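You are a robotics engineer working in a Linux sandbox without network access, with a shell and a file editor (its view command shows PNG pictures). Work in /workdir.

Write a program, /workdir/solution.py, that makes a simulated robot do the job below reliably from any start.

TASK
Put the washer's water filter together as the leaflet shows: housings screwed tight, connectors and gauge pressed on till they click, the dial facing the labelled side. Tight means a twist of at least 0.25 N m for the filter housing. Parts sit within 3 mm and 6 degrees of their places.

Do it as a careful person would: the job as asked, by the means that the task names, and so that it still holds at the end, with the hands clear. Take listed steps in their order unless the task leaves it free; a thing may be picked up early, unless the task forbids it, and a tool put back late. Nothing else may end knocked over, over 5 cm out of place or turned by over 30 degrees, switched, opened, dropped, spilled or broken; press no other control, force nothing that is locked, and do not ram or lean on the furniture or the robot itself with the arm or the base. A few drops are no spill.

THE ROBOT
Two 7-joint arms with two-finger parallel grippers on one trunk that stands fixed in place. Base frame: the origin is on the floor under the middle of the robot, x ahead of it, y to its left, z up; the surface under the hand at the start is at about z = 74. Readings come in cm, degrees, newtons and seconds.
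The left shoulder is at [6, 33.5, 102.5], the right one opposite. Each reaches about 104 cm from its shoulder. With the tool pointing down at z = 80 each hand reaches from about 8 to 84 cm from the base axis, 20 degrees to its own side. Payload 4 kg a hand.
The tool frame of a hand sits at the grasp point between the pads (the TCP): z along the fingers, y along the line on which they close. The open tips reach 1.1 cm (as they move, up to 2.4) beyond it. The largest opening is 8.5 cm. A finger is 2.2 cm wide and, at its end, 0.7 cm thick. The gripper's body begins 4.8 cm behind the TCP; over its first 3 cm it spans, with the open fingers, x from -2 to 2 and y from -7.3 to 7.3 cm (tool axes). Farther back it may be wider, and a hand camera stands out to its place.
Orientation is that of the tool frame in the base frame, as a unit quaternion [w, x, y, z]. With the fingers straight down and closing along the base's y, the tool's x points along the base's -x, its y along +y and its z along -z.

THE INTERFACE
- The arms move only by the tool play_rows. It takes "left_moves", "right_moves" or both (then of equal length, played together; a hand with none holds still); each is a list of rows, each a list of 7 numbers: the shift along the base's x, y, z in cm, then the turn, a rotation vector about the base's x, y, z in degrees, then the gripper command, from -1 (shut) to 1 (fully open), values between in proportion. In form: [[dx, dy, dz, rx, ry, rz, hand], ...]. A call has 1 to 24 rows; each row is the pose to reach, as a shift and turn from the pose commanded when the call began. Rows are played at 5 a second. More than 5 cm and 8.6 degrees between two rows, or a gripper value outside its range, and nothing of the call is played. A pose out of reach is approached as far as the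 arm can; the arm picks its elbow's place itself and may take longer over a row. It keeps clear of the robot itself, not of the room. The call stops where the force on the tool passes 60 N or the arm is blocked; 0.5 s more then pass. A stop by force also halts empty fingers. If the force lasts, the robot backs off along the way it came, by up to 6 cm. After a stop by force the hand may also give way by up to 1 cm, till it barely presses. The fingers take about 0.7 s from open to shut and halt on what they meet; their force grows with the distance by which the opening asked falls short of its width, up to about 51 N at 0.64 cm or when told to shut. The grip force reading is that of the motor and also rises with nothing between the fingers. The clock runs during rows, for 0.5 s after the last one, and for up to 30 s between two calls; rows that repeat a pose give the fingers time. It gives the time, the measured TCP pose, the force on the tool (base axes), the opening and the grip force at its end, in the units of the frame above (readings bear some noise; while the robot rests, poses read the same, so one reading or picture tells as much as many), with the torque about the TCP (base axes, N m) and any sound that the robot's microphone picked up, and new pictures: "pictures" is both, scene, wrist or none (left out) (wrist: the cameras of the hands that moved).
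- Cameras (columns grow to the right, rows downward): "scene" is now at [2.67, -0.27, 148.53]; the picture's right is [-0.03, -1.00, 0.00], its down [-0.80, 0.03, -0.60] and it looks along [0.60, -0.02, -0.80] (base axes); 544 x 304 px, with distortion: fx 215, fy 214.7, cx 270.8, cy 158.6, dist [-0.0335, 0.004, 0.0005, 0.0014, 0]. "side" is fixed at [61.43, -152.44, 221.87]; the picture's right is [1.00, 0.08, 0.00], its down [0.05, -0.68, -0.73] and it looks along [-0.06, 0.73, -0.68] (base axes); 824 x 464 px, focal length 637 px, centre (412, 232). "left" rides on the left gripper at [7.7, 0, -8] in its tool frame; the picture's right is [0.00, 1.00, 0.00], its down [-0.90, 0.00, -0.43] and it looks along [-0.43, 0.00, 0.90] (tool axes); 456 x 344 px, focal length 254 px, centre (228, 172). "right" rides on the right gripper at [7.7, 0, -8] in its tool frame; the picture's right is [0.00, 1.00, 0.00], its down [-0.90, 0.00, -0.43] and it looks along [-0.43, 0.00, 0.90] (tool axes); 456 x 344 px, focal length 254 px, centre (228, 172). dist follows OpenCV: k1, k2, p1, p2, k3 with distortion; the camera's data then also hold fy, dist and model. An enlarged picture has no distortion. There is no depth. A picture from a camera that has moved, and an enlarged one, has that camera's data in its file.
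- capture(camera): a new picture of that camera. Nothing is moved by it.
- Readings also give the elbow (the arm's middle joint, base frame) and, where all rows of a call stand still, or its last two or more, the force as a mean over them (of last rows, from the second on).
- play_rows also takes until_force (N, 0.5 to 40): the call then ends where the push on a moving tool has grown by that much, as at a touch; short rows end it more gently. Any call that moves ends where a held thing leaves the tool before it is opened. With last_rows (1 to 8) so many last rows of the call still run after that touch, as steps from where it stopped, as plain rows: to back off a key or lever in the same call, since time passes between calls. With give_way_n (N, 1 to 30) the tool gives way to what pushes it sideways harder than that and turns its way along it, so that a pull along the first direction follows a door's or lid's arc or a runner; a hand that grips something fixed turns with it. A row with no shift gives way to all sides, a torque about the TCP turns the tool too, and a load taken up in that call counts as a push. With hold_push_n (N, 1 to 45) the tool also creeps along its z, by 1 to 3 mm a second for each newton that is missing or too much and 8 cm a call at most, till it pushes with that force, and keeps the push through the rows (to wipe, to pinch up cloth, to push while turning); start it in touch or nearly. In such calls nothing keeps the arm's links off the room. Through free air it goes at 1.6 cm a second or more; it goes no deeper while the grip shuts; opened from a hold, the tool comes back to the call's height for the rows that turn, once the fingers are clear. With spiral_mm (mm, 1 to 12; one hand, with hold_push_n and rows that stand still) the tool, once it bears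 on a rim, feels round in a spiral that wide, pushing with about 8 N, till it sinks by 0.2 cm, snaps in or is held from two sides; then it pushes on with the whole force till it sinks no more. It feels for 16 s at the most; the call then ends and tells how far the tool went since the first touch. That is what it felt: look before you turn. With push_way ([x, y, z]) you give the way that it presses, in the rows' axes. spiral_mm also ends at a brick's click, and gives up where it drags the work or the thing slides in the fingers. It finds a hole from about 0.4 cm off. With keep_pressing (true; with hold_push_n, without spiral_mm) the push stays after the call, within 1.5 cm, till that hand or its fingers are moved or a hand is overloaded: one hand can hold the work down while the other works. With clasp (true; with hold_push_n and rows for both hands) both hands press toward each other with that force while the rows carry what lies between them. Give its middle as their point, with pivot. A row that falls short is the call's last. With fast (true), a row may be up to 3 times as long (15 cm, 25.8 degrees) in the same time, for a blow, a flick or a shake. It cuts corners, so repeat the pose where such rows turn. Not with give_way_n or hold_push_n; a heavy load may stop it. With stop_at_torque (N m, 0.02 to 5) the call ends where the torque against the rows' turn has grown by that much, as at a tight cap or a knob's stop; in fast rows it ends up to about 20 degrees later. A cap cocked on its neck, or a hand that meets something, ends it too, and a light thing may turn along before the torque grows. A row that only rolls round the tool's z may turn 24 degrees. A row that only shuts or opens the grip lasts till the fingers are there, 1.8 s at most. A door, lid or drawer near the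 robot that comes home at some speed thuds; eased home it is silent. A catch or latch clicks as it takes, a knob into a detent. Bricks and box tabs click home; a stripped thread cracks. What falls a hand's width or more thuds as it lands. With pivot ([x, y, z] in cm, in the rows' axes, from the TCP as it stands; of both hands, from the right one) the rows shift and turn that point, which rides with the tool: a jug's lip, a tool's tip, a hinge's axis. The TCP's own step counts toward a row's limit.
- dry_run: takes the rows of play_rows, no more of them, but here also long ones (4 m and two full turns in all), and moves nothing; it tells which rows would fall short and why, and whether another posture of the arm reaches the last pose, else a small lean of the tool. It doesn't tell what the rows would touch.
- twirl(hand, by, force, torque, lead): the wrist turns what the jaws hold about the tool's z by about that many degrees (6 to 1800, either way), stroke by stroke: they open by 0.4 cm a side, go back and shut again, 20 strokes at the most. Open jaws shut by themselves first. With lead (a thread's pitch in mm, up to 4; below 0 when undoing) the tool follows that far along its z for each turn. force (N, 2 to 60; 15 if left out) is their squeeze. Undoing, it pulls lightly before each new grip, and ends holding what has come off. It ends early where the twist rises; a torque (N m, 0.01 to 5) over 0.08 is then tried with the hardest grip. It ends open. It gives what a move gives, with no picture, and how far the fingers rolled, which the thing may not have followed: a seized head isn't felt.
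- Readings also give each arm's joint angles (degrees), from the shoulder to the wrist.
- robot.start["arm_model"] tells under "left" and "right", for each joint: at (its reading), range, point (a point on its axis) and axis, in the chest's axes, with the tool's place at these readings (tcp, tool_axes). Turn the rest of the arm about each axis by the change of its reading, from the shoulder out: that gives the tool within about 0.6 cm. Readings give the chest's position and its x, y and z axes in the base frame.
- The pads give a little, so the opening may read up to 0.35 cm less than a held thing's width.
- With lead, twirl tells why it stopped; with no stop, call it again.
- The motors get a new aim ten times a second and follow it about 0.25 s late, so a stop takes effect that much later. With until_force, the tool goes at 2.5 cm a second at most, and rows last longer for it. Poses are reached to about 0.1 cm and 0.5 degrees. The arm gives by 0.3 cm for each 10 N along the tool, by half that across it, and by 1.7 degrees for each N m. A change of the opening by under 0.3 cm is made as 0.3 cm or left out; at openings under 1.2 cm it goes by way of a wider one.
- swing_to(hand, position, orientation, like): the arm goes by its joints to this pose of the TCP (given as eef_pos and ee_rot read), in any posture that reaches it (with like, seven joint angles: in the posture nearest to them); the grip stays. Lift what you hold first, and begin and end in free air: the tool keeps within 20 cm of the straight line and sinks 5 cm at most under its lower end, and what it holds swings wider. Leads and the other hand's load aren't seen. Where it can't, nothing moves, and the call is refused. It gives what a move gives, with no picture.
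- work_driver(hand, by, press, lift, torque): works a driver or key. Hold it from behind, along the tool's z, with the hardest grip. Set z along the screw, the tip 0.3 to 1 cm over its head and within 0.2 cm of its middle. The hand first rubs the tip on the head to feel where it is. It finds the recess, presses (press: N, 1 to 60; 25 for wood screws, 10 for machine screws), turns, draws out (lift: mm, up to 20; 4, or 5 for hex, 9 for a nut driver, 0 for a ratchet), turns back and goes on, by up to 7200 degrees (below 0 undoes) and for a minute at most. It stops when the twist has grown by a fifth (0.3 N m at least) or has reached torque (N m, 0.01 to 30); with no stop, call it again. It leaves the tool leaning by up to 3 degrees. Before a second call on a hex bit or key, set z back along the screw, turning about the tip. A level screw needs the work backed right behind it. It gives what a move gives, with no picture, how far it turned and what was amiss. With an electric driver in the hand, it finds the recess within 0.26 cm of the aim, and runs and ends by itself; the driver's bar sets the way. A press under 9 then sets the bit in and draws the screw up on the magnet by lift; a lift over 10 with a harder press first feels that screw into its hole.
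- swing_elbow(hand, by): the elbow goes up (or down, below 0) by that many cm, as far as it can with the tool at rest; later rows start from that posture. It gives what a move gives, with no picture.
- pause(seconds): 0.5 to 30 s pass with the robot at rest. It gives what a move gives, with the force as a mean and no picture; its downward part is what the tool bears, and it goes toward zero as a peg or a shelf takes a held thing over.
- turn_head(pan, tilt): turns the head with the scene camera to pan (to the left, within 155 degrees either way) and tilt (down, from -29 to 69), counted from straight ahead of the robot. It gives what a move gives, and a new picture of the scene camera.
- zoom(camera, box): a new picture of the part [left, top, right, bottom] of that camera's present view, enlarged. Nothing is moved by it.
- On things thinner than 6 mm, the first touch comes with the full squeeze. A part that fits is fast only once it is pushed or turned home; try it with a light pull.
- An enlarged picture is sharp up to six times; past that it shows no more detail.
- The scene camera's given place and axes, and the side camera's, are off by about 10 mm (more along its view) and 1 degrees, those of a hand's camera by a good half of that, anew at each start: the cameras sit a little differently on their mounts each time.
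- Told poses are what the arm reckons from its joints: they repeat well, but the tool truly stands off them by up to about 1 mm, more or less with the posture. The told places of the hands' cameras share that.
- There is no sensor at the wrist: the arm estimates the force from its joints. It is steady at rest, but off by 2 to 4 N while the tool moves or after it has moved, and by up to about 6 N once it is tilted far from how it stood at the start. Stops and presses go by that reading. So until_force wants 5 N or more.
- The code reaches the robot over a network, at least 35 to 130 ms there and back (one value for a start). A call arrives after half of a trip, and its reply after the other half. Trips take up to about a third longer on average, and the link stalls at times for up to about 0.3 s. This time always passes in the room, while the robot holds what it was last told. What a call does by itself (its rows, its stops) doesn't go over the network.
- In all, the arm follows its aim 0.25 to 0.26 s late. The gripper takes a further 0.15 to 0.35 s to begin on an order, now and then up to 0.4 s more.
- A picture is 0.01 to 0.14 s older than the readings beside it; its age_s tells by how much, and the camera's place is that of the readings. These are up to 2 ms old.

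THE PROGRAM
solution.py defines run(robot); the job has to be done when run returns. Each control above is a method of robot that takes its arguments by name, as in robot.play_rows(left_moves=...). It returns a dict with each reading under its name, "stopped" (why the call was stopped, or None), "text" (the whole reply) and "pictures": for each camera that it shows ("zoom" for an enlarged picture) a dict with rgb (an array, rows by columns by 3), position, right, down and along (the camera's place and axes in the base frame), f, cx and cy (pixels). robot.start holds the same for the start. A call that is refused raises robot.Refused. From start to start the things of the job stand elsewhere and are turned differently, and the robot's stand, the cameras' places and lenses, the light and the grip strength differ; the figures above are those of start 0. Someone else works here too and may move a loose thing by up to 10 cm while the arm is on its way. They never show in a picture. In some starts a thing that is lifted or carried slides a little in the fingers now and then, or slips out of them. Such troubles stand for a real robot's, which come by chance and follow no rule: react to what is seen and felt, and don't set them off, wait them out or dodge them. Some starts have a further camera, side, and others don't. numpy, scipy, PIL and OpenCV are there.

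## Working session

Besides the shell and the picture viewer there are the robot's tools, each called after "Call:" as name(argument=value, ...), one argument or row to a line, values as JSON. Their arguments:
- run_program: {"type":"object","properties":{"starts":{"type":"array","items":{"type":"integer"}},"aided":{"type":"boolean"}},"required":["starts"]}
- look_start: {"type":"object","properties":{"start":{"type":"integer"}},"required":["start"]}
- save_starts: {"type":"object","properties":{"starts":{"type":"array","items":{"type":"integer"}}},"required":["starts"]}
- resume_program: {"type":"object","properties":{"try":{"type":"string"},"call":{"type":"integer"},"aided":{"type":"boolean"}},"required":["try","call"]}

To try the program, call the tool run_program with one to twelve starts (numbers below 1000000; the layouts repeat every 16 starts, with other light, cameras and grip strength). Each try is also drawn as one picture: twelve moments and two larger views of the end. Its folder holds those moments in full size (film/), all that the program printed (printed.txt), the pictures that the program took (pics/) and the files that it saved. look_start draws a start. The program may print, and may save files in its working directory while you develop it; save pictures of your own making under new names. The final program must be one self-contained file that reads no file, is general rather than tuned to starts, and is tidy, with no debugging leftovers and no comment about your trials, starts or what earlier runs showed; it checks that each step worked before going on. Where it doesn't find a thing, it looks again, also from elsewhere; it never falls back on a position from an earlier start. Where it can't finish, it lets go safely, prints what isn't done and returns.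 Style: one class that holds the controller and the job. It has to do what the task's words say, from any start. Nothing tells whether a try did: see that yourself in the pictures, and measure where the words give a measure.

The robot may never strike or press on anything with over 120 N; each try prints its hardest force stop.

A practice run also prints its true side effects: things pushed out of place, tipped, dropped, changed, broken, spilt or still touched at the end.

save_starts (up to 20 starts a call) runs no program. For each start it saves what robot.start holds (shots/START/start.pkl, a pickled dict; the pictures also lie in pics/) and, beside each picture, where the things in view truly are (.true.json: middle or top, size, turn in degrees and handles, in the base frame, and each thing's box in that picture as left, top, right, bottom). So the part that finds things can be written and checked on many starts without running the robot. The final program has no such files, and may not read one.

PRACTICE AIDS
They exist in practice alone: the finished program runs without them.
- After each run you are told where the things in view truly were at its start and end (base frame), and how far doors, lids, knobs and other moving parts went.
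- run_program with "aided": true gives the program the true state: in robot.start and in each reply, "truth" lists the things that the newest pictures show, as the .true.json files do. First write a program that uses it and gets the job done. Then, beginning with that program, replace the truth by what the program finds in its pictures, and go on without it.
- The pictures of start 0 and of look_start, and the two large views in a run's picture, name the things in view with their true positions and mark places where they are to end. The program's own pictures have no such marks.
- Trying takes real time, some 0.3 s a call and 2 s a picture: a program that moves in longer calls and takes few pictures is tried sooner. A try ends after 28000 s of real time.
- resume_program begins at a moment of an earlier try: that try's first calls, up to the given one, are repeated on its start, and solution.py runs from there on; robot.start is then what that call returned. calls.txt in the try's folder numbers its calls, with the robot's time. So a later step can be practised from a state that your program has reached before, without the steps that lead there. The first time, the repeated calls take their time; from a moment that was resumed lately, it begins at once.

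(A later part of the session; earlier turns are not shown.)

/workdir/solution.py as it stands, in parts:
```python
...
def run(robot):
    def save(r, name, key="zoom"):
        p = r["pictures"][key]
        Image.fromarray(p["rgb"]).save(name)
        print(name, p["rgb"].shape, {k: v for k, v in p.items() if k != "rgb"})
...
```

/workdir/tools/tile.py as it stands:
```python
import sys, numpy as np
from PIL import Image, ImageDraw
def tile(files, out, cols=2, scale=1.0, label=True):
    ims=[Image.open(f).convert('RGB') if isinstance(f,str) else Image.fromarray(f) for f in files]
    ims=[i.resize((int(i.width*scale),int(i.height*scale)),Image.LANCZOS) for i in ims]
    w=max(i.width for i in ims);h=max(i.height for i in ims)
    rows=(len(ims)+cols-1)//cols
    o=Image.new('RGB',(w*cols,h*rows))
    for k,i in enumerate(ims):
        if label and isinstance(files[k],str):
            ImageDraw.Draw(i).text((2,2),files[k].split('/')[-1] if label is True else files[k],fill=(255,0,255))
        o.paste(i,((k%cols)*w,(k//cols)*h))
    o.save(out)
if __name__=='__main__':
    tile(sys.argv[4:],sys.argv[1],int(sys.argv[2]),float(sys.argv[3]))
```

View /workdir/view/a.png

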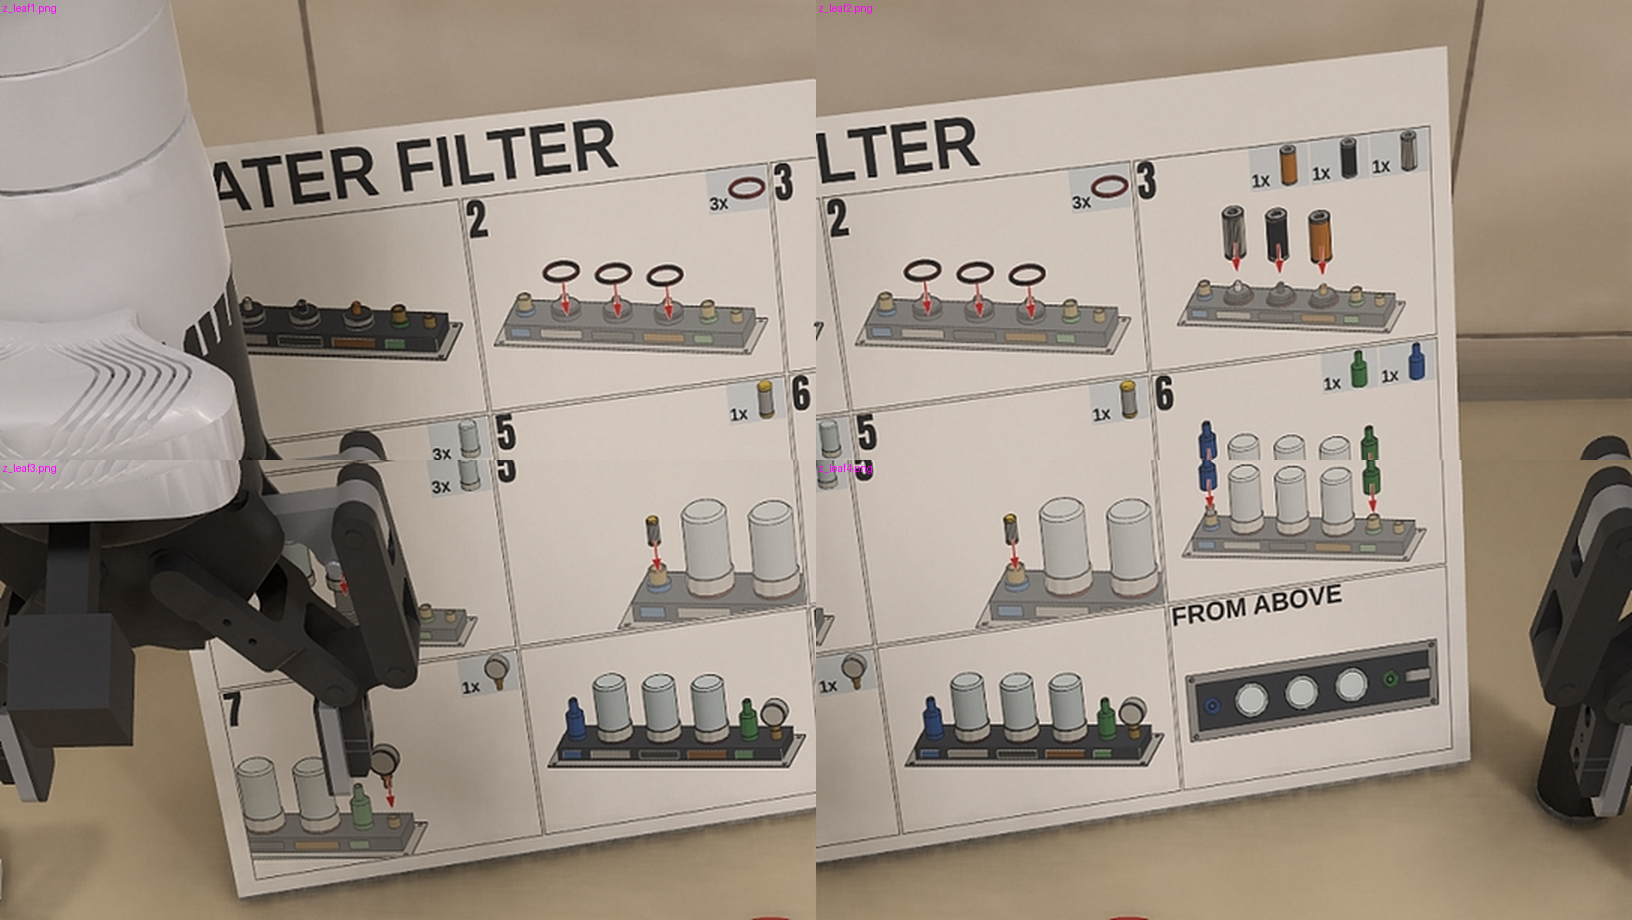

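View /workdir/view/b.png

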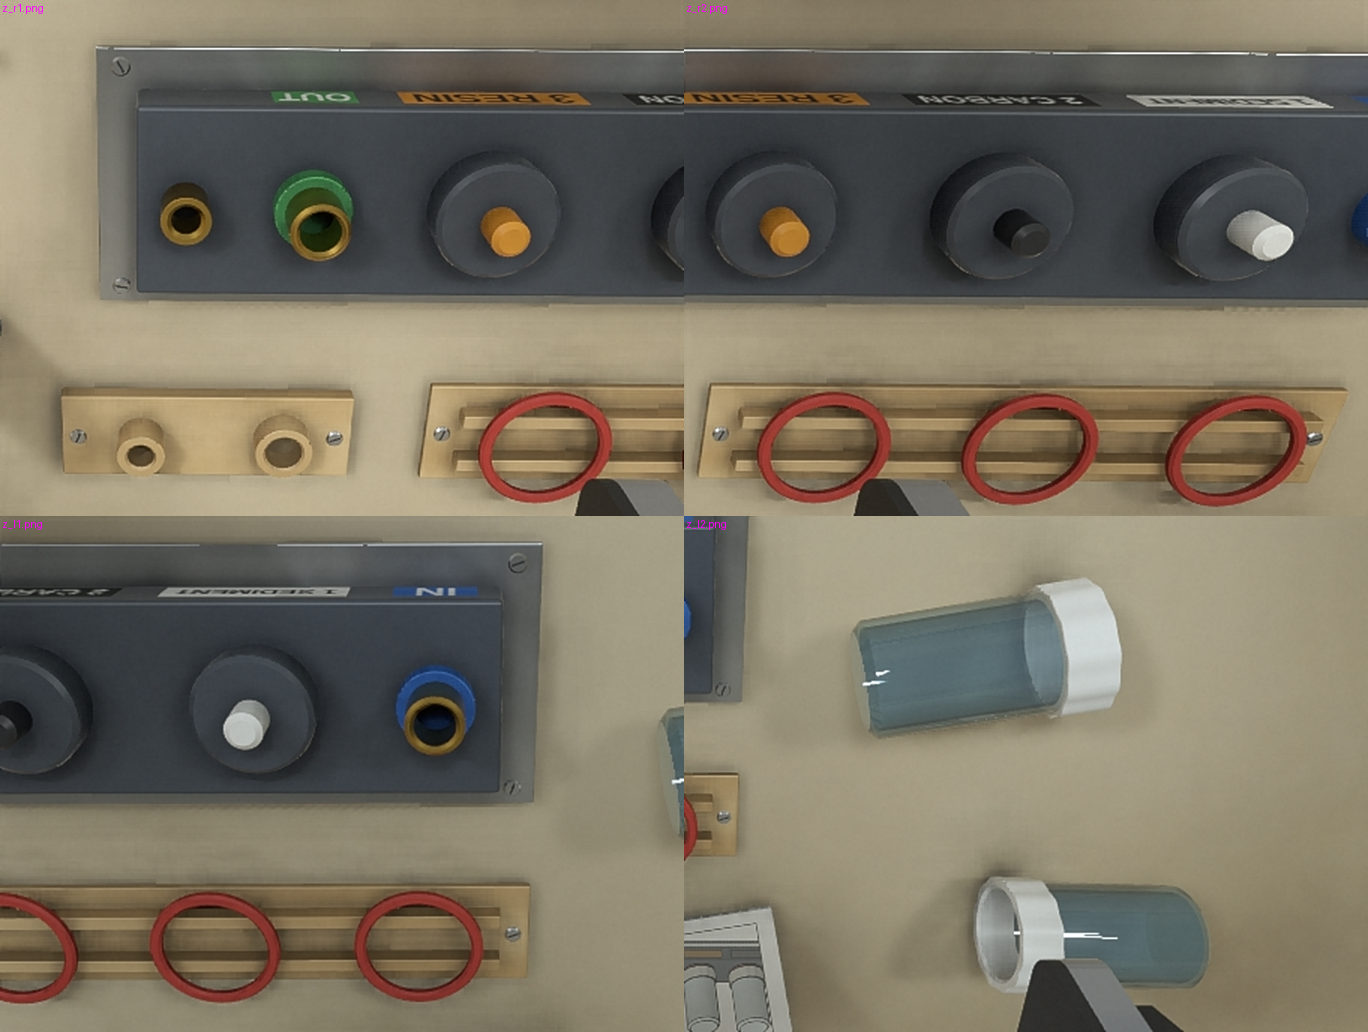

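```bash
cd /workdir; python3 - <<'EOF'
import json,glob,pickle
import sys; sys.path.insert(0,'tools')
from tile import tile
import numpy as np
from PIL import Image
for s in range(16):
    T={}
    for f in glob.glob(f'shots/{s}/pics/*.true.json'):
        for t in json.load(open(f))['things']:
            T[(t['name'],tuple(t['centre']))]=t
    st=pickle.load(open(f'shots/{s}/start.pkl','rb'))
    print('== ',s, st['left_eef_pos'], st['right_eef_pos'], st['head pan, tilt'], st['chest position'])
    print('; '.join(f"{k[0].split()[0][:4]}{k[0].split()[-1][:4]} {t['centre']} y{t['yaw']:.0f} t{t['tilt']}" for k,t in sorted(T.items())))
    if s in (0,1,2,3): print({k[0]:t['size'] for k,t in T.items()})
ims=[np.array(Image.open(f'shots/{s}/pics/000_scene.png').convert('RGB').crop((130,40,420,260)).resize((580,440),Image.LANCZOS)) for s in range(16)]
tile(ims[:9],'view/a.png',3)
tile(ims[9:],'view/b.png',3)
EOF
```

```text
==  0 [52.83, 12.5, 102.34] [49.23, -23.09, 104.42] [-1.9, 53.4] [0.0, -0.02, 102.48]
carbcart [78.9, -28.6, 78.0] y-29 t0; filthous [40.3, 6.8, 76.8] y65 t92; filthous [58.2, 25.2, 76.8] y-79 t92; filthous [73.2, 33.5, 76.8] y87 t92; inleconn [77.0, -41.1, 75.4] y151 t90; leafleaf [86.5, -1.4, 87.3] y-79 t0; meshstra [49.5, -31.3, 75.6] y34 t0; outlconn [34.4, -26.0, 75.4] y-124 t90; presgaug [41.5, -5.4, 75.0] y3 t90; resicart [62.5, -31.5, 78.0] y-56 t0; sealring [67.5, -6.7, 75.4] y-90 t0; sealring [67.5, 2.0, 75.4] y-90 t0; sealring [67.5, 10.7, 75.4] y-90 t0; sedicart [72.0, -33.7, 78.0] y159 t0
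{'sealing ring': [5.5, 5.5, 0.5], 'sediment cartridge': [3.8, 3.8, 8.0], 'carbon cartridge': [3.8, 3.8, 8.0], 'resin cartridge': [3.8, 3.8, 8.0], 'mesh strainer': [1.4, 1.4, 3.2], 'filter housing': [5.7, 5.7, 9.7], 'inlet connector': [2.8, 2.8, 6.0], 'outlet connector': [2.8, 2.8, 6.0], 'pressure gauge': [4.2, 2.0, 6.7], 'leaflet': [42.0, 19.3, 26.5]}
==  1 [48.95, 23.55, 105.66] [43.2, -15.68, 109.33] [9.6, 56.1] [0.0, -0.02, 102.49]
carbcart [53.5, -21.5, 78.0] y104 t0; filthous [40.5, 23.7, 76.8] y35 t92; filthous [47.5, 40.7, 76.8] y19 t92; filthous [69.5, 47.7, 76.8] y-111 t92; inleconn [82.2, -13.3, 75.4] y175 t90; meshstra [61.5, -38.1, 75.6] y-144 t0; outlconn [53.2, -30.6, 75.4] y-85 t90; presgaug [35.8, -16.1, 75.0] y-163 t90; resicart [66.1, -22.1, 78.0] y-103 t0; sealring [67.5, 3.3, 75.4] y-90 t0; sealring [67.5, 12.0, 75.4] y-90 t0; sealring [67.5, 20.7, 75.4] y-90 t0; sedicart [42.6, -33.0, 78.0] y127 t0
{'sealing ring': [5.5, 5.5, 0.5], 'sediment cartridge': [3.8, 3.8, 8.0], 'carbon cartridge': [3.8, 3.8, 8.0], 'resin cartridge': [3.8, 3.8, 8.0], 'mesh strainer': [1.4, 1.4, 3.2], 'filter housing': [5.7, 5.7, 9.7], 'inlet connector': [2.8, 2.8, 6.0], 'outlet connector': [2.8, 2.8, 6.0], 'pressure gauge': [4.2, 2.0, 6.7]}
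==  2 [43.92, 13.71, 109.13] [46.27, -28.56, 109.09] [-19.3, 56.7] [-0.01, -0.0, 102.48]
carbcart [62.4, -44.3, 78.0] y157 t0; filthous [42.4, -1.8, 76.8] y-65 t92; filthous [56.1, 19.5, 76.8] y128 t92; filthous [78.9, 24.6, 76.8] y150 t92; inleconn [59.9, -35.5, 75.4] y86 t90; meshstra [68.2, -16.2, 74.7] y91 t90; outlconn [79.5, -17.6, 75.4] y86 t90; presgaug [85.6, -38.9, 75.0] y-75 t90; resicart [48.6, -19.3, 78.0] y-104 t0; sealring [72.5, -11.7, 75.4] y-90 t0; sealring [72.5, -3.0, 75.4] y-90 t0; sealring [72.5, 5.7, 75.4] y-90 t0; sedicart [75.7, -46.9, 78.0] y-50 t0
{'sealing ring': [5.5, 5.5, 0.5], 'sediment cartridge': [3.8, 3.8, 8.0], 'carbon cartridge': [3.8, 3.8, 8.0], 'resin cartridge': [3.8, 3.8, 8.0], 'mesh strainer': [1.4, 1.4, 3.2], 'filter housing': [5.7, 5.7, 9.7], 'inlet connector': [2.8, 2.8, 6.0], 'outlet connector': [2.8, 2.8, 6.0], 'pressure gauge': [4.2, 2.0, 6.7]}
==  3 [48.4, 24.69, 106.18] [50.41, -20.36, 103.09] [1.6, 54.8] [0.0, -0.01, 102.49]
carbcart [39.3, -21.3, 78.0] y112 t0; filthous [40.6, 20.7, 76.8] y24 t92; filthous [46.0, 40.9, 76.8] y-123 t92; filthous [70.2, 29.2, 76.8] y-87 t92; inleconn [71.1, -15.8, 75.4] y-2 t90; meshstra [42.1, -2.0, 75.6] y-156 t0; outlconn [52.7, -26.6, 75.4] y-154 t90; presgaug [75.1, 6.4, 75.0] y171 t90; resicart [48.3, 4.0, 78.0] y31 t0; sealring [67.5, -1.7, 75.4] y-90 t0; sealring [67.5, 7.0, 75.4] y-90 t0; sealring [67.5, 15.7, 75.4] y-90 t0; sedicart [69.5, -37.9, 78.0] y-32 t0
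{'sealing ring': [5.5, 5.5, 0.5], 'sediment cartridge': [3.8, 3.8, 8.0], 'carbon cartridge': [3.8, 3.8, 8.0], 'resin cartridge': [3.8, 3.8, 8.0], 'mesh strainer': [1.4, 1.4, 3.2], 'filter housing': [5.7, 5.7, 9.7], 'inlet connector': [2.8, 2.8, 6.0], 'outlet connector': [2.8, 2.8, 6.0], 'pressure gauge': [4.2, 2.0, 6.7]}
==  4 [49.38, 22.72, 100.71] [41.53, -19.84, 109.15] [0.2, 54.5] [0.01, 0.0, 102.48]
carbcart [58.6, -39.2, 78.0] y-122 t0; filthous [38.9, 26.9, 76.8] y-124 t92; filthous [43.5, 9.1, 76.8] y46 t92; filthous [59.3, 33.0, 76.8] y75 t92; inleconn [67.4, -19.5, 75.4] y93 t90; leafleaf [89.5, 11.6, 87.3] y-93 t0; meshstra [76.2, -9.9, 74.7] y91 t90; outlconn [90.6, -32.1, 75.4] y-118 t90; presgaug [75.5, -16.5, 75.5] y77 t98; resicart [45.1, -6.9, 78.0] y66 t0; sealring [72.5, -1.7, 75.4] y-90 t0; sealring [72.5, 7.0, 75.4] y-90 t0; sealring [72.5, 15.7, 75.4] y-90 t0; sedicart [53.9, -29.3, 78.0] y-35 t0
==  5 [47.83, 25.82, 107.55] [44.74, -10.64, 109.02] [12.8, 55.0] [-0.01, 0.01, 102.47]
carbcart [62.1, -29.6, 78.0] y-25 t0; filthous [39.2, 24.8, 76.8] y-10 t92; filthous [57.7, 51.5, 76.8] y87 t92; filthous [61.6, 38.0, 76.8] y106 t92; inleconn [82.5, -18.3, 75.4] y-145 t90; meshstra [47.3, -6.1, 75.6] y-65 t0; outlconn [41.7, 3.6, 75.4] y-90 t90; presgaug [77.7, -0.2, 75.0] y-1 t90; resicart [59.3, -21.5, 78.0] y100 t0; sealring [67.5, 3.3, 75.4] y-90 t0; sealring [67.5, 12.0, 75.4] y-90 t0; sealring [67.5, 20.7, 75.4] y-90 t0; sedicart [42.6, -11.7, 78.0] y-28 t0
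==  6 [45.5, 6.61, 110.45] [43.24, -32.98, 109.05] [1.4, 54.3] [-0.01, -0.0, 102.49]
carbcart [56.9, -41.2, 78.0] y-164 t0; filthous [43.9, 9.9, 76.8] y-50 t92; filthous [59.0, 30.2, 76.8] y103 t92; filthous [77.3, 30.0, 76.8] y50 t92; inleconn [77.1, -34.4, 75.4] y38 t90; meshstra [64.6, -36.5, 75.6] y42 t0; outlconn [36.5, -4.8, 75.4] y40 t90; presgaug [58.1, -27.5, 75.0] y37 t90; resicart [47.1, -27.2, 78.0] y42 t0; sealring [67.5, -1.7, 75.4] y-90 t0; sealring [67.5, 7.0, 75.4] y-90 t0; sealring [67.5, 15.7, 75.4] y-90 t0; sedicart [71.2, -41.6, 78.0] y176 t0
==  7 [50.8, 19.3, 104.97] [43.01, -16.31, 105.4] [1.0, 54.3] [0.01, 0.01, 102.48]
carbcart [77.1, -24.1, 78.0] y87 t0; filthous [34.0, 22.0, 76.8] y93 t92; filthous [59.1, 37.4, 76.8] y-168 t92; filthous [73.8, 32.3, 76.8] y-19 t92; inleconn [39.1, -2.5, 75.4] y152 t90; meshstra [71.9, -19.1, 75.6] y-89 t0; outlconn [58.6, -21.1, 75.4] y-66 t90; presgaug [43.8, 5.2, 75.0] y-107 t90; resicart [66.7, -26.3, 78.0] y71 t0; sealring [67.5, 3.3, 75.4] y-90 t0; sealring [67.5, 12.0, 75.4] y-90 t0; sealring [67.5, 20.7, 75.4] y-90 t0; sedicart [51.5, -38.7, 78.0] y16 t0
==  8 [42.76, 16.88, 109.45] [49.68, -21.99, 100.44] [6.1, 51.6] [0.0, 0.01, 102.46]
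carbcart [80.9, 9.0, 78.0] y-108 t0; filthous [51.8, 38.8, 76.8] y91 t92; filthous [60.2, 26.9, 76.8] y-173 t92; filthous [68.6, 37.8, 76.8] y-118 t92; inleconn [81.7, -31.2, 75.4] y-91 t90; meshstra [45.1, -18.6, 75.6] y-22 t0; outlconn [63.7, -34.1, 75.4] y-119 t90; presgaug [64.7, -22.9, 75.0] y-23 t90; resicart [49.4, -1.9, 78.0] y-46 t0; sealring [72.5, -1.7, 75.4] y-90 t0; sealring [72.5, 7.0, 75.4] y-90 t0; sealring [72.5, 15.7, 75.4] y-90 t0; sedicart [75.3, -29.8, 78.0] y107 t0
==  9 [44.34, 12.12, 107.77] [53.12, -33.35, 100.72] [-8.5, 50.3] [-0.0, -0.0, 102.46]
carbcart [45.5, -38.6, 78.0] y44 t0; filthous [49.3, -5.4, 76.8] y109 t92; filthous [49.7, 23.8, 76.8] y-114 t92; filthous [68.8, 20.6, 76.8] y50 t92; inleconn [80.9, -40.1, 75.4] y145 t90; meshstra [86.6, -49.9, 75.6] y-128 t0; outlconn [56.5, -49.2, 75.4] y-23 t90; presgaug [45.0, -16.8, 75.0] y132 t90; resicart [68.5, -41.9, 78.0] y9 t0; sealring [72.5, -11.7, 75.4] y-90 t0; sealring [72.5, -3.0, 75.4] y-90 t0; sealring [72.5, 5.7, 75.4] y-90 t0; sedicart [79.6, -23.3, 78.0] y-106 t0
==  10 [42.76, 16.89, 107.59] [41.74, -19.27, 108.07] [-4.5, 52.5] [0.02, -0.0, 102.49]
carbcart [69.5, -29.4, 78.0] y-72 t0; filthous [46.6, 15.5, 76.8] y-40 t92; filthous [63.2, 29.3, 76.8] y108 t92; filthous [75.1, 32.1, 76.8] y47 t92; inleconn [78.6, -29.2, 75.4] y18 t90; meshstra [45.5, -21.0, 75.6] y-125 t0; outlconn [86.5, -34.6, 75.4] y-1 t90; presgaug [82.7, -20.8, 75.0] y157 t90; resicart [59.3, -25.9, 78.0] y159 t0; sealring [72.5, -1.7, 75.4] y-90 t0; sealring [72.5, 7.0, 75.4] y-90 t0; sealring [72.5, 15.7, 75.4] y-90 t0; sedicart [79.2, -12.5, 78.0] y155 t0
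==  11 [53.06, 11.66, 101.08] [46.34, -28.37, 103.96] [-3.7, 52.2] [-0.0, 0.0, 102.5]
carbcart [78.2, -29.3, 78.0] y-14 t0; filthous [44.6, 6.0, 76.8] y60 t92; filthous [47.3, 33.3, 76.8] y49 t92; filthous [57.6, 23.3, 76.8] y-6 t92; inleconn [41.7, -22.2, 75.4] y153 t90; meshstra [68.6, -28.2, 75.6] y1 t0; outlconn [39.7, -32.4, 75.4] y-116 t90; presgaug [56.8, -23.0, 75.0] y80 t90; resicart [44.4, -8.6, 78.0] y-180 t0; sealring [67.4, 6.7, 75.4] y-91 t0; sealring [67.5, -1.7, 75.4] y-90 t0; sealring [67.5, 15.7, 75.4] y-90 t0; sedicart [58.0, -38.6, 78.0] y175 t0
==  12 [44.13, 12.81, 105.88] [43.59, -32.5, 110.57] [-0.3, 52.6] [0.02, -0.0, 102.48]
carbcart [56.9, -41.9, 78.0] y167 t0; filthous [68.8, 42.3, 76.8] y-172 t92; filthous [75.1, 17.8, 76.8] y79 t92; filthous [75.7, 29.6, 76.8] y-2 t92; inleconn [75.3, -10.2, 75.4] y151 t90; meshstra [61.5, -27.3, 75.6] y23 t0; outlconn [42.9, -23.5, 75.4] y-145 t90; presgaug [67.2, -41.7, 75.0] y-67 t90; resicart [58.8, -34.5, 78.0] y-37 t0; sealring [67.5, -6.7, 75.4] y-90 t0; sealring [67.5, 2.0, 75.4] y-90 t0; sealring [67.5, 10.7, 75.4] y-90 t0; sedicart [48.2, -31.5, 78.0] y79 t0
==  13 [51.88, 16.19, 102.08] [48.31, -31.45, 104.42] [2.5, 52.1] [0.01, -0.01, 102.49]
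carbcart [59.5, -33.1, 78.0] y28 t0; filthous [46.5, 0.5, 76.8] y-13 t92; filthous [55.8, 36.9, 76.8] y-11 t92; filthous [73.6, 35.5, 76.8] y-160 t92; inleconn [76.7, -36.8, 75.4] y-103 t90; meshstra [45.8, -31.2, 75.6] y-79 t0; outlconn [49.8, -13.4, 75.4] y-81 t90; presgaug [65.1, -23.5, 75.1] y158 t86; resicart [81.0, -5.9, 78.0] y-82 t0; sealring [72.5, -1.7, 75.4] y-90 t0; sealring [72.5, 7.0, 75.4] y-90 t0; sealring [72.5, 15.7, 75.4] y-90 t0; sedicart [42.5, -13.3, 78.0] y-32 t0
==  14 [44.26, 12.78, 109.18] [40.0, -22.82, 110.26] [-8.4, 52.6] [0.0, -0.01, 102.47]
carbcart [86.5, -32.5, 78.0] y-65 t0; filthous [38.6, 6.5, 76.8] y-65 t92; filthous [55.6, 26.1, 76.8] y-160 t92; filthous [85.0, 29.6, 76.8] y45 t92; inleconn [60.9, -37.1, 75.4] y118 t90; meshstra [63.7, -43.2, 75.6] y39 t0; outlconn [50.3, -12.6, 75.4] y-114 t90; presgaug [48.1, -3.9, 75.0] y70 t90; resicart [42.5, -20.1, 78.0] y-95 t0; sealring [72.5, -1.7, 75.4] y-90 t0; sealring [72.5, 7.0, 75.4] y-90 t0; sealring [72.5, 15.7, 75.4] y-90 t0; sedicart [57.9, -28.2, 78.0] y-23 t0
==  15 [53.25, 11.16, 102.5] [48.73, -24.19, 100.45] [-13.8, 53.2] [0.0, 0.02, 102.49]
carbcart [80.2, -40.8, 78.0] y121 t0; filthous [41.6, 13.8, 76.8] y107 t92; filthous [53.8, 19.0, 76.8] y162 t92; filthous [67.2, 21.3, 76.8] y-112 t92; inleconn [56.4, -52.5, 75.4] y-96 t90; meshstra [54.1, -11.2, 74.7] y-90 t90; outlconn [40.0, -22.9, 75.4] y88 t90; presgaug [46.1, -4.8, 75.0] y-136 t90; resicart [80.1, -32.5, 78.0] y-124 t0; sealring [72.4, -11.9, 75.4] y-90 t0; sealring [72.5, -3.0, 75.4] y-90 t0; sealring [72.5, 5.7, 75.4] y-90 t0; sedicart [47.3, -21.2, 78.0] y47 t0
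```

View /workdir/view/a.png

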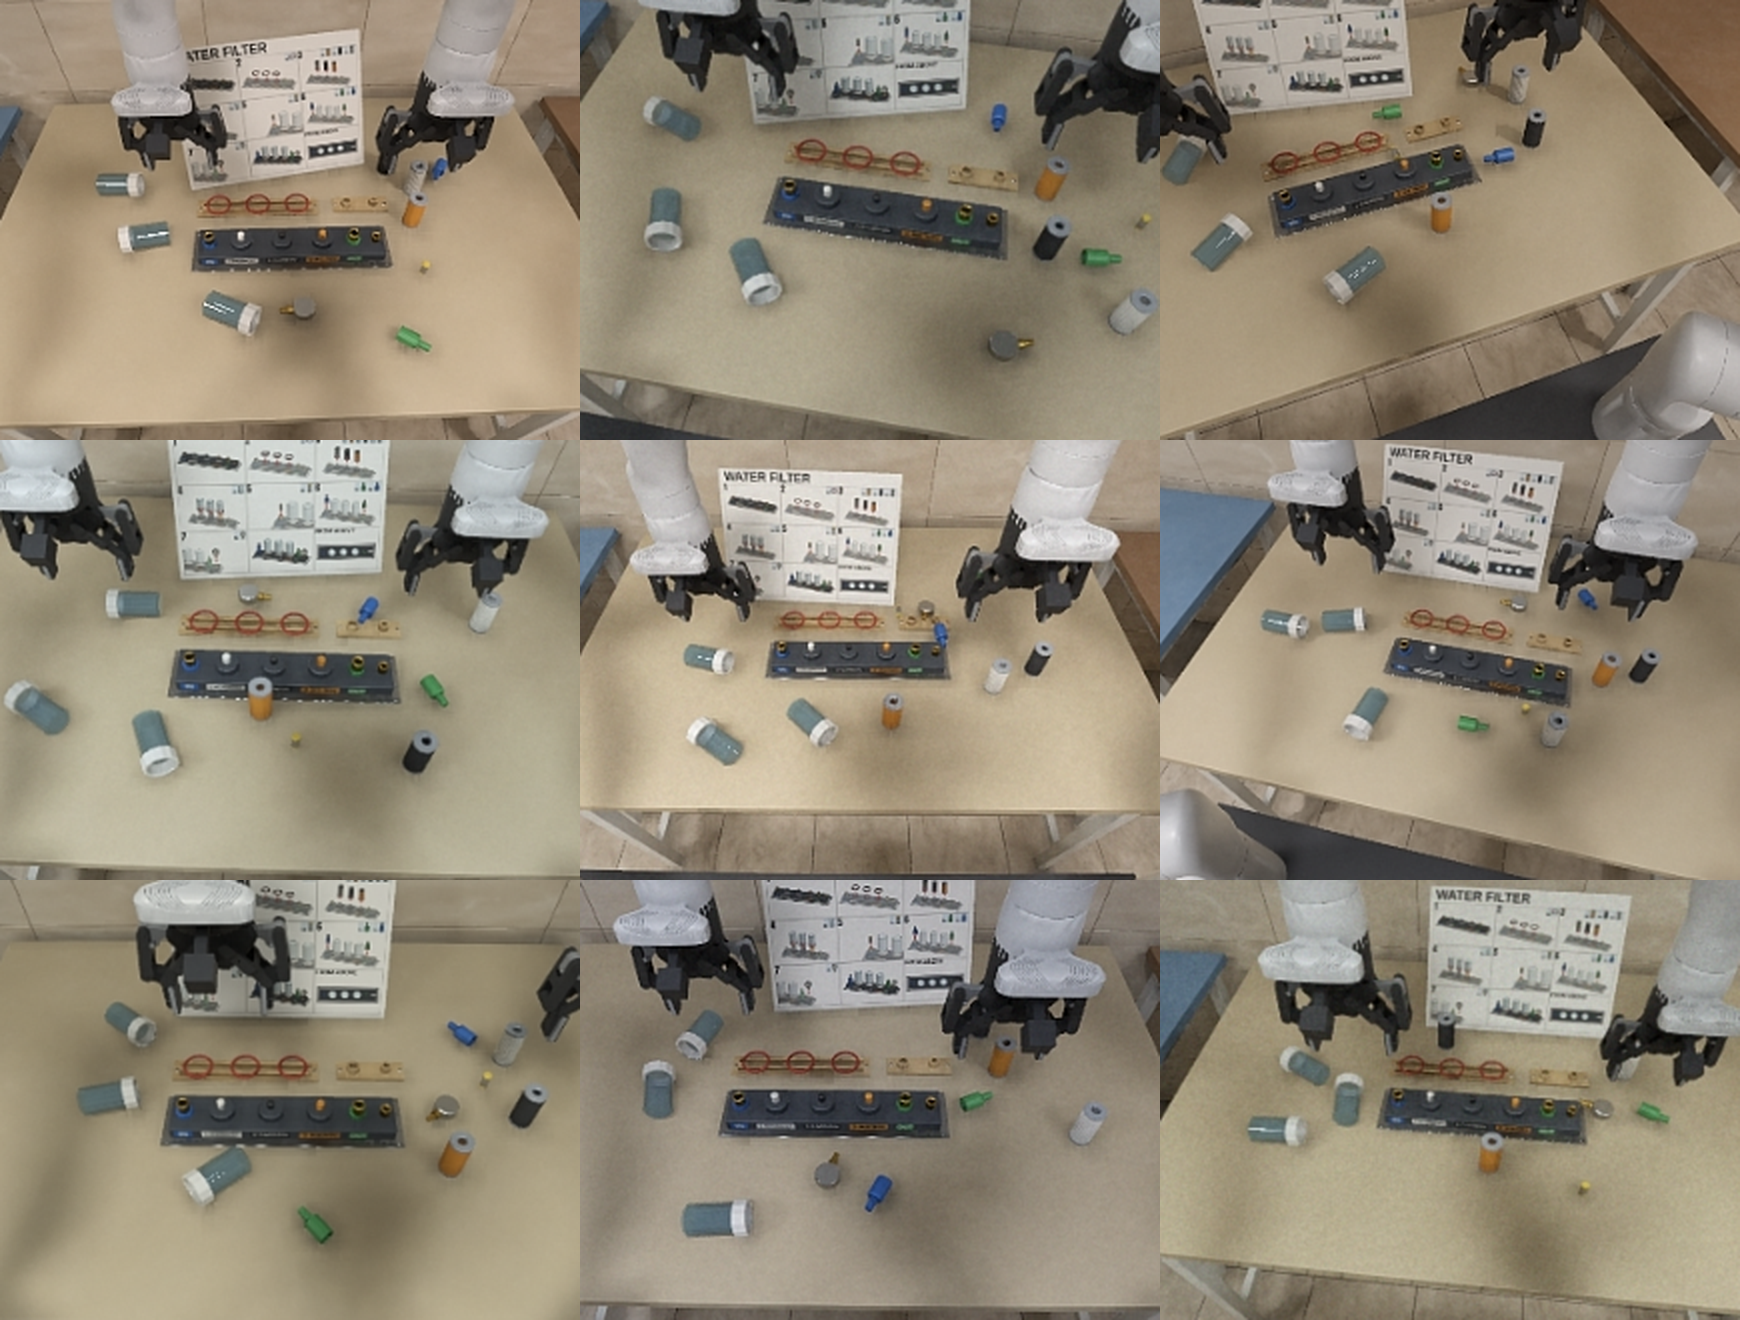

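View /workdir/view/b.png

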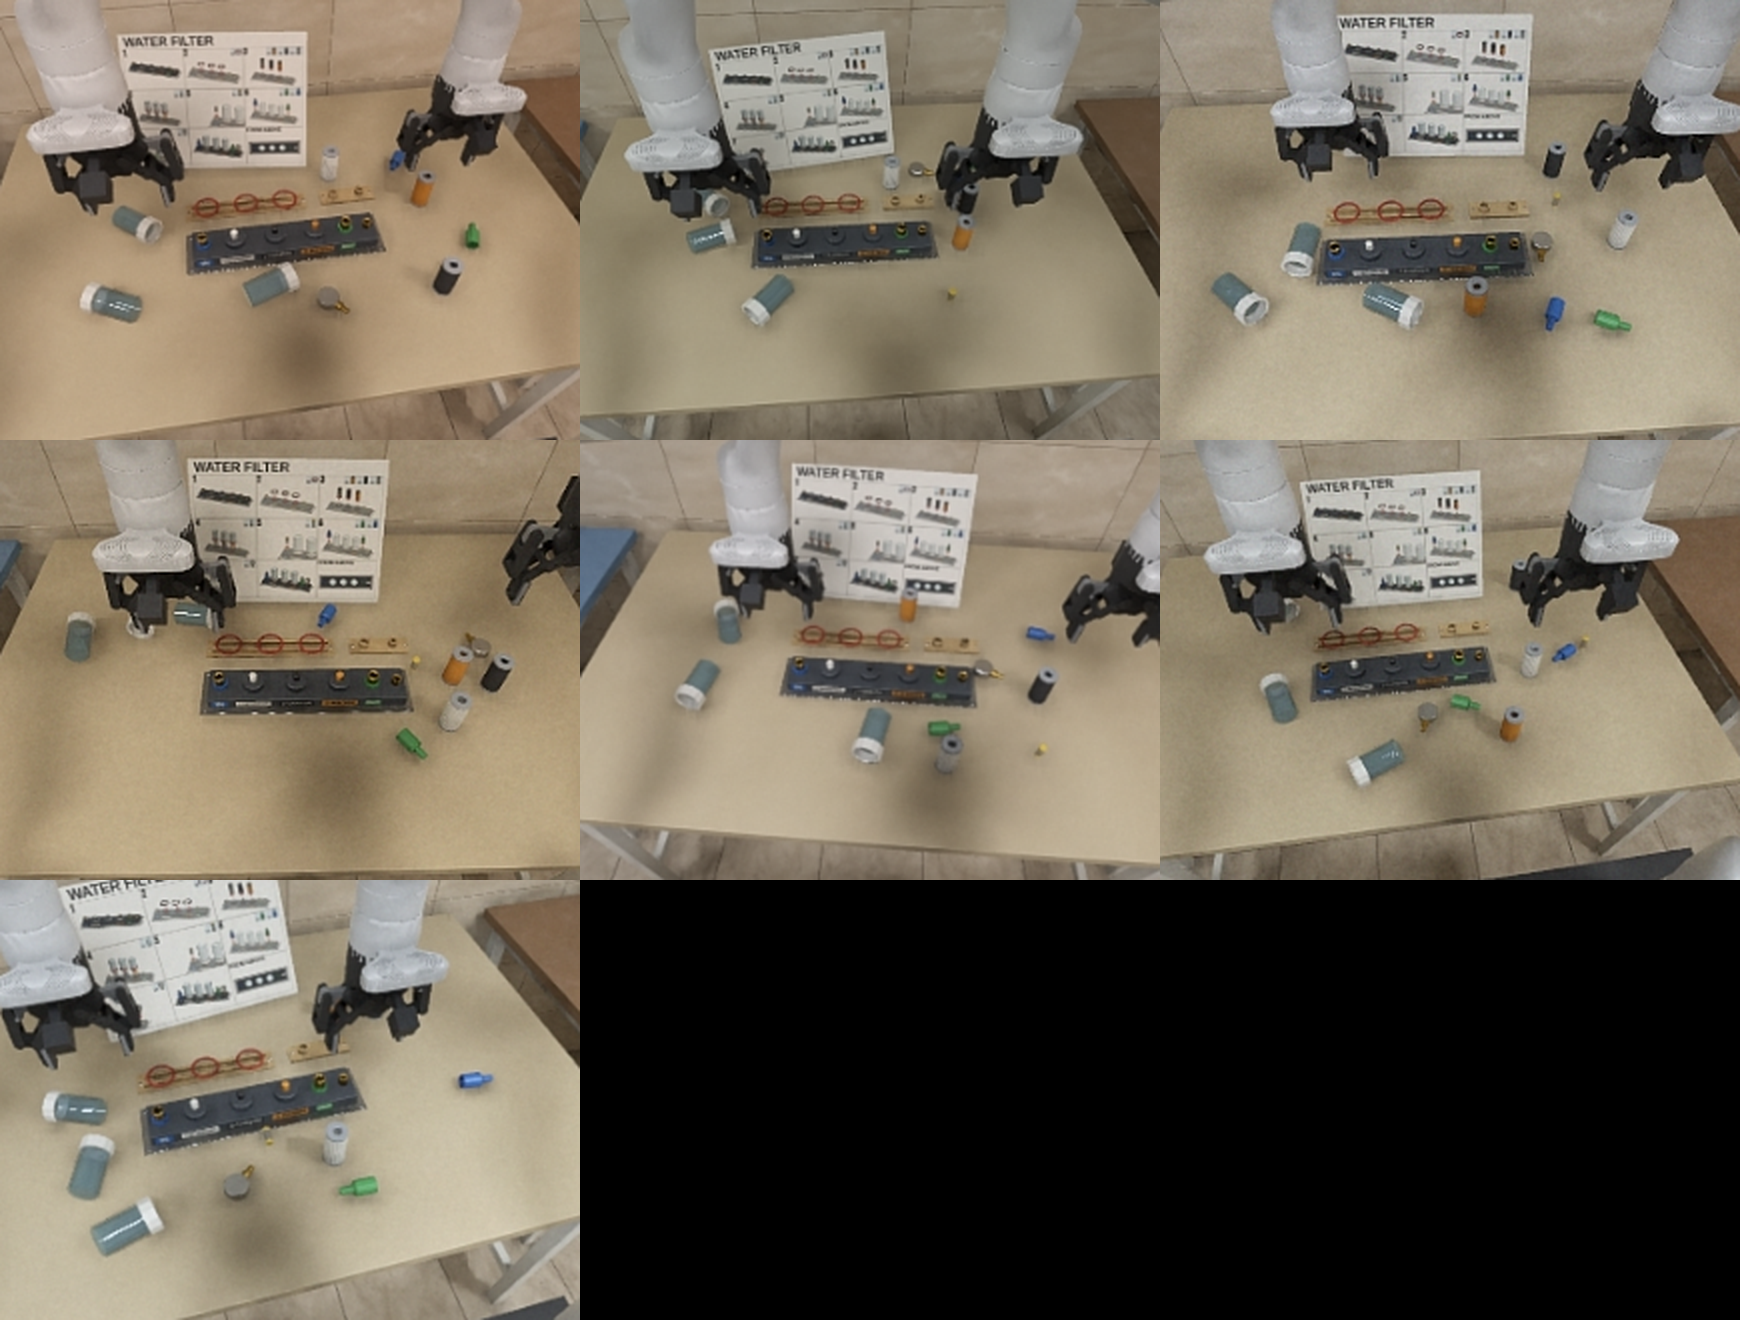

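View /workdir/runs/002_start0/film.png

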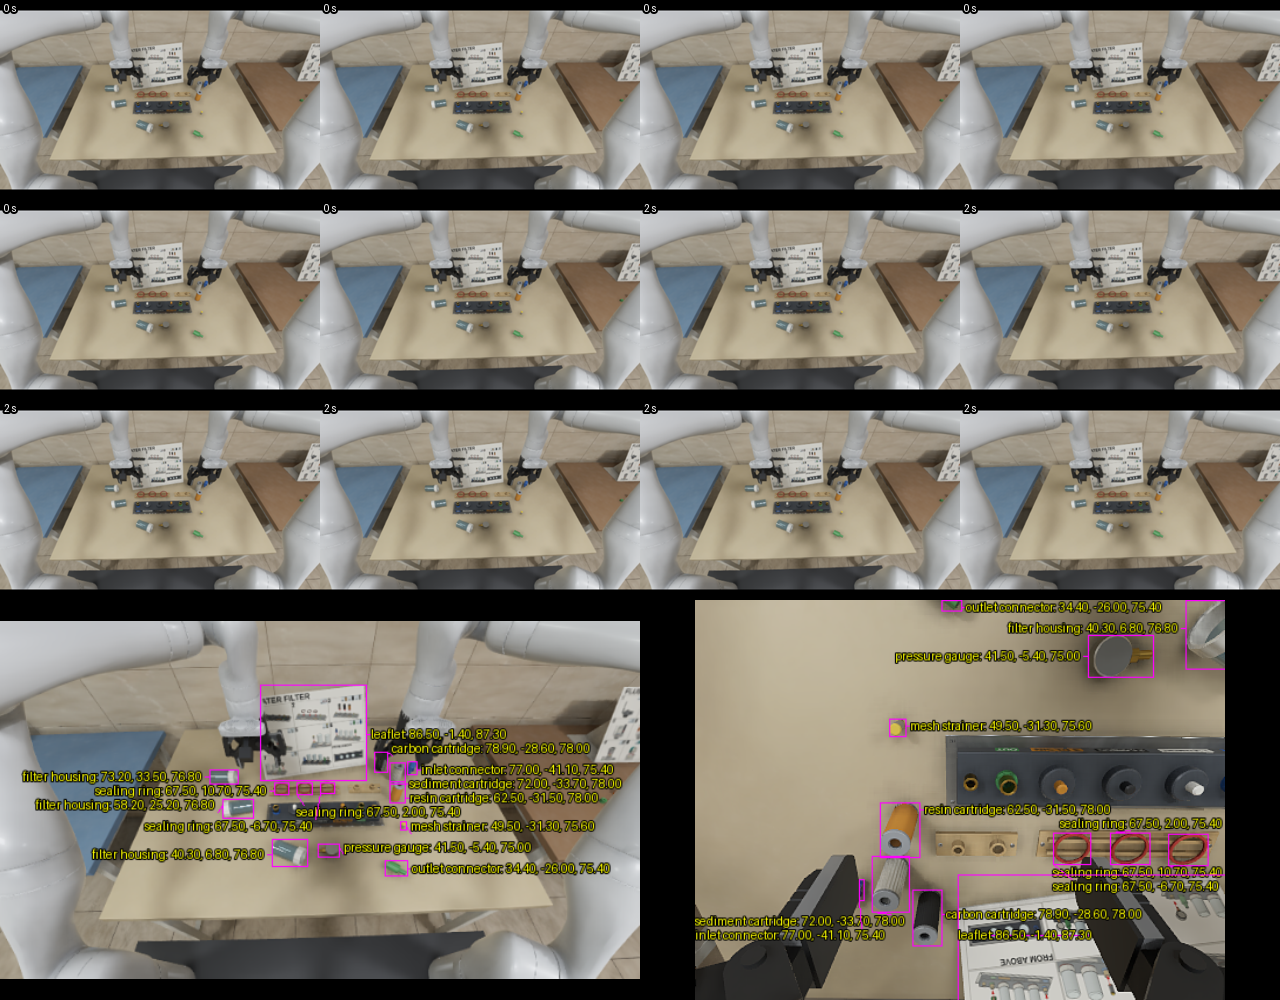

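```bash
cd /workdir; cat runs/002_start0/calls.txt; python3 - <<'EOF'
import re
t=open('/workdir/runs/002_start0/printed.txt').read().split('\n')
print(t[0][t[0].find("'truth'"):][:300])
for l in t[3:6]: print(l[:1500])
EOF
```

```text
1 0.1 s zoom
2 0.2 s zoom
3 0.3 s zoom
4 0.5 s zoom
5 0.7 s zoom
6 0.8 s zoom
7 1.0 s zoom
8 1.1 s zoom
9 1.3 s zoom
10 1.4 s zoom
11 1.6 s zoom
'truth': [{'name': 'sealing ring', 'centre': [67.5, 10.7, 75.4], 'size': [5.5, 5.5, 0.5], 'yaw': -90.0, 'tilt': 0, 'foot_top_z': [75.2, 75.7]}, {'name': 'sediment cartridge', 'centre': [72.0, -33.7, 78.0], 'size': [3.8, 3.8, 8.0], 'yaw': 159.0, 'tilt': 0, 'foot_top_z': [74.0, 82.0]}, {'name': 'seali
{'stopped': None, 'text': '3.36 times; it has an f, cx and cy of its own', '3.36 times; it has an f, cx and cy of its own': '', 'truth': [{'name': 'sealing ring', 'centre': [67.5, 10.7, 75.4], 'size': [5.5, 5.5, 0.5], 'yaw': -90.0, 'tilt': 0, 'foot_top_z': [75.2, 75.7]}, {'name': 'sediment cartridge', 'centre': [72.0, -33.7, 78.0], 'size': [3.8, 3.8, 8.0], 'yaw': 159.0, 'tilt': 0, 'foot_top_z': [74.0, 82.0]}, {'name': 'sealing ring', 'centre': [67.5, 2.0, 75.4], 'size': [5.5, 5.5, 0.5], 'yaw': -90.0, 'tilt': 0, 'foot_top_z': [75.2, 75.7]}, {'name': 'carbon cartridge', 'centre': [78.9, -28.6, 78.0], 'size': [3.8, 3.8, 8.0], 'yaw': -29.0, 'tilt': 0, 'foot_top_z': [74.0, 82.0]}, {'name': 'sealing ring', 'centre': [67.5, -6.7, 75.4], 'size': [5.5, 5.5, 0.5], 'yaw': -90.0, 'tilt': 0, 'foot_top_z': [75.2, 75.7]}, {'name': 'resin cartridge', 'centre': [62.5, -31.5, 78.0], 'size': [3.8, 3.8, 8.0], 'yaw': -56.0, 'tilt': 0, 'foot_top_z': [74.0, 82.0]}, {'name': 'mesh strainer', 'centre': [49.5, -31.3, 75.6], 'size': [1.4, 1.4, 3.2], 'yaw': 34.0, 'tilt': 0, 'foot_top_z': [74.0, 77.2]}, {'name': 'filter housing',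 'centre': [40.3, 6.8, 76.8], 'size': [5.7, 5.7, 9.7], 'yaw': 65.0, 'tilt': 92, 'foot_top_z': [73.7, 79.8]}, {'name': 'filter housing', 'centre': [58.2, 25.2, 76.8], 'size': [5.7, 5.7, 9.7], 'yaw': -79.0, 'tilt': 92, 'foot_top_z': [73.7, 79.8]}, {'name': 'filter housing', 'centre': [73.2, 33.5, 76.8], 'size': [5.7, 5.7, 9.7], 'yaw': 87.0, 'tilt': 92, 'foot_top_z': [73.7, 79.8]}, 
        [171, 152, 130],
        [171, 152, 129],
```

```bash
cd /workdir; mkdir -p exp; cat > exp/lib.py <<'EOF'
import pickle, time, json
import numpy as np
from scipy.spatial.transform import Rotation as Rot
np.set_printoptions(precision=2, suppress=True, linewidth=200)
DOWN = np.diag([-1.0, 1.0, -1.0])
def rz(d): return Rot.from_euler('z', d, degrees=True).as_matrix()
def ry(d): return Rot.from_euler('y', d, degrees=True).as_matrix()
def rx(d): return Rot.from_euler('x', d, degrees=True).as_matrix()
def tool(yaw=0, pitch=0, roll=0):
    "pitch>0: fingers point away from the camera side (forward at yaw 0)"
    return rz(yaw) @ ry(-pitch) @ rx(roll) @ DOWN
class B:
    def __init__(s, robot):
        s.r = robot; s.st = dict(robot.start); s.g = {'left': 1.0, 'right': 1.0}; s.shots = []
    def call(s, name, **k):
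        r = getattr(s.r, name)(**k)
        s.st.update({a: b for a, b in r.items()})
        return r
    def pose(s, h):
        q = s.st[h + '_ee_rot']
        return np.array(s.st[h + '_eef_pos'], float), Rot.from_quat([q[1], q[2], q[3], q[0]]).as_matrix()
    def rep(s, h, tag=''):
        p, R = s.pose(h); st = s.st
        extra = [l for l in st['text'].split('\n') if not l.startswith(('left_', 'right_', 'chest', 'head', 'time_s'))]
        print(f"{tag} t={st['time_s']} {h} p={p} z={R[:,2]} yaw={np.degrees(np.arctan2(-R[0,1],R[1,1])):.1f} F={st[h+'_force']} T={st[h+'_wrist_torque']} w={st[h+'_width']} gf={st[h+'_gripper_force']} q={st[h+'_joint angles']} stop={st['stopped']} {extra}")
    def rows(s, h, p, R, step=4.5, turn=8):
        p0, R0 = s.pose(h)
        d = np.asarray(p, float) - p0
        w = np.degrees(Rot.from_matrix((R0 if R is None else R) @ R0.T).as_rotvec())
        n = int(max(1, np.ceil(np.linalg.norm(d) / step), np.ceil(np.linalg.norm(w) / turn)))
        return d, w, n
    def move(s, h, p, R=None, step=4.5, turn=8, **k):
        d, w, n = s.rows(h, p, R, step, turn)
        done = 0
        while done < n:
            m = min(24, n - done)
            rows = [[*(d * (i + 1) / n), *(w * (i + 1) / n), s.g[h]] for i in range(m)]
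            r = s.call('play_rows', **{h + '_moves': [[float(x) for x in a] for a in rows]}, pictures='none', **k)
            done += m
            if r['stopped']: break
        return r
    def rel(s, h, d, w=(0, 0, 0), n=None, **k):
        d = np.array(d, float); w = np.array(w, float)
        n = n or int(max(1, np.ceil(np.linalg.norm(d) / 4.5), np.ceil(np.linalg.norm(w) / 8)))
        rows = [[float(x) for x in [*(d * (i + 1) / n), *(w * (i + 1) / n), s.g[h]]] for i in range(n)]
        return s.call('play_rows', **{h + '_moves': rows}, pictures='none', **k)
    def grip(s, h, width):
        s.g[h] = float(np.clip(width / 8.5 * 2 - 1, -1, 1))
        return s.call('play_rows', **{h + '_moves': [[0, 0, 0, 0, 0, 0, s.g[h]]]}, pictures='none')
    def keep(s, r, key, cam, name):
        pic = dict(r['pictures'][key]); pic['cam'] = cam; pic['name'] = name
        for h in ('left', 'right'):
            pic[h + '_pose'] = s.pose(h); pic[h + '_width'] = s.st[h + '_width']
        pic['truth'] = r.get('truth')
        s.shots.append(pic)
        pickle.dump(s.shots, open('shots.pkl', 'wb'))
        from PIL import Image
        Image.fromarray(pic['rgb']).save(name + '.png')
        return pic
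    def snap(s, cam, name):
        return s.keep(s.call('capture', camera=cam), cam, cam, name)
    def zoom(s, cam, box, name):
        return s.keep(s.call('zoom', camera=cam, box=[float(b) for b in box]), 'zoom', cam, name)
    def zoom_at(s, cam, P, rad, name):
        p, R = s.pose(cam)
        c = p + R @ [7.7, 0, -8]
        A = R @ np.array([[0, 1, 0], [-0.902, 0, -0.432], [-0.432, 0, 0.902]]).T
        q = A.T @ (np.asarray(P) - c)
        f = s.r.start['pictures'][cam]['f'] if cam in s.r.start['pictures'] else 254
        u, v, r = 228 + f * q[0] / q[2], 172 + f * q[1] / q[2], f * rad / q[2]
        return s.zoom(cam, [max(0, u - r), max(0, v - r * .754), min(456, u + r), min(344, v + r * .754)], name)
    def look_from(s, h, P, dist, R):
        "place the hand so that P is on the camera axis at that distance"
        c = np.asarray(P, float) - R @ np.array([-0.432, 0, 0.902]) * dist
        return s.move(h, c - R @ np.array([7.7, 0, -8]), R)
    def truth(s, *names):
        for t in s.st.get('truth') or []:
            if any(n in t['name'] for n in names): print('   TRUE', {k: v for k, v in t.items() if k not in ('size', 'box')})
EOF
cat > exp/e1.py <<'EOF'
def run(robot):
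    b = B(robot)
    t0 = time.time()
    b.move('left', [45, 35, 108], tool()); b.rep('left')
    h = 'right'
    b.snap(h, 'fing_open')
    b.grip(h, 4); b.rep(h); b.snap(h, 'fing_4')
    b.grip(h, 0); b.rep(h); b.snap(h, 'fing_0')
    b.grip(h, 8.5)
    print(time.time() - t0)
    b.look_from(h, [41.5, -5.4, 75], 22, tool(0, -10)); b.rep(h); b.zoom_at(h, [41.5, -5.4, 75], 6, 'gauge1')
    b.look_from(h, [49.5, -31.3, 75.6], 24, tool(0, 20)); b.rep(h); b.zoom_at(h, [49.5, -31.3, 75.6], 4, 'str1')
    b.look_from(h, [34.4, -26.0, 75.4], 24, tool(0, -10)); b.rep(h); b.zoom_at(h, [34.4, -26.0, 75.4], 5, 'out1')
    for k, (yaw, pitch) in enumerate([(0, -25), (0, 30), (45, 0), (-30, 10), (90, 0), (150, 0)]):
        b.look_from(h, [57.5, -10, 78], 30, tool(yaw, pitch)); b.rep(h, str((yaw, pitch)))
        b.snap(h, f'm{k}')
        b.zoom_at(h, [57.5, -16, 78], 5, f'm{k}a')
        b.zoom_at(h, [57.5, -6.7, 78], 5, f'm{k}b')
        print(time.time() - t0)
    r = b.call('dry_run', right_moves=[[60, 0, 0, 0, 0, 0, 1], [0, 0, 0, 0, 0, 170, 1]]); print(r)
    r = b.call('dry_run', right_moves=[[0, 0, 3, 0, 0, 0, 1]]); print(r)
EOF
cat exp/lib.py exp/e1.py > solution.py
```

```text
(no output)
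```

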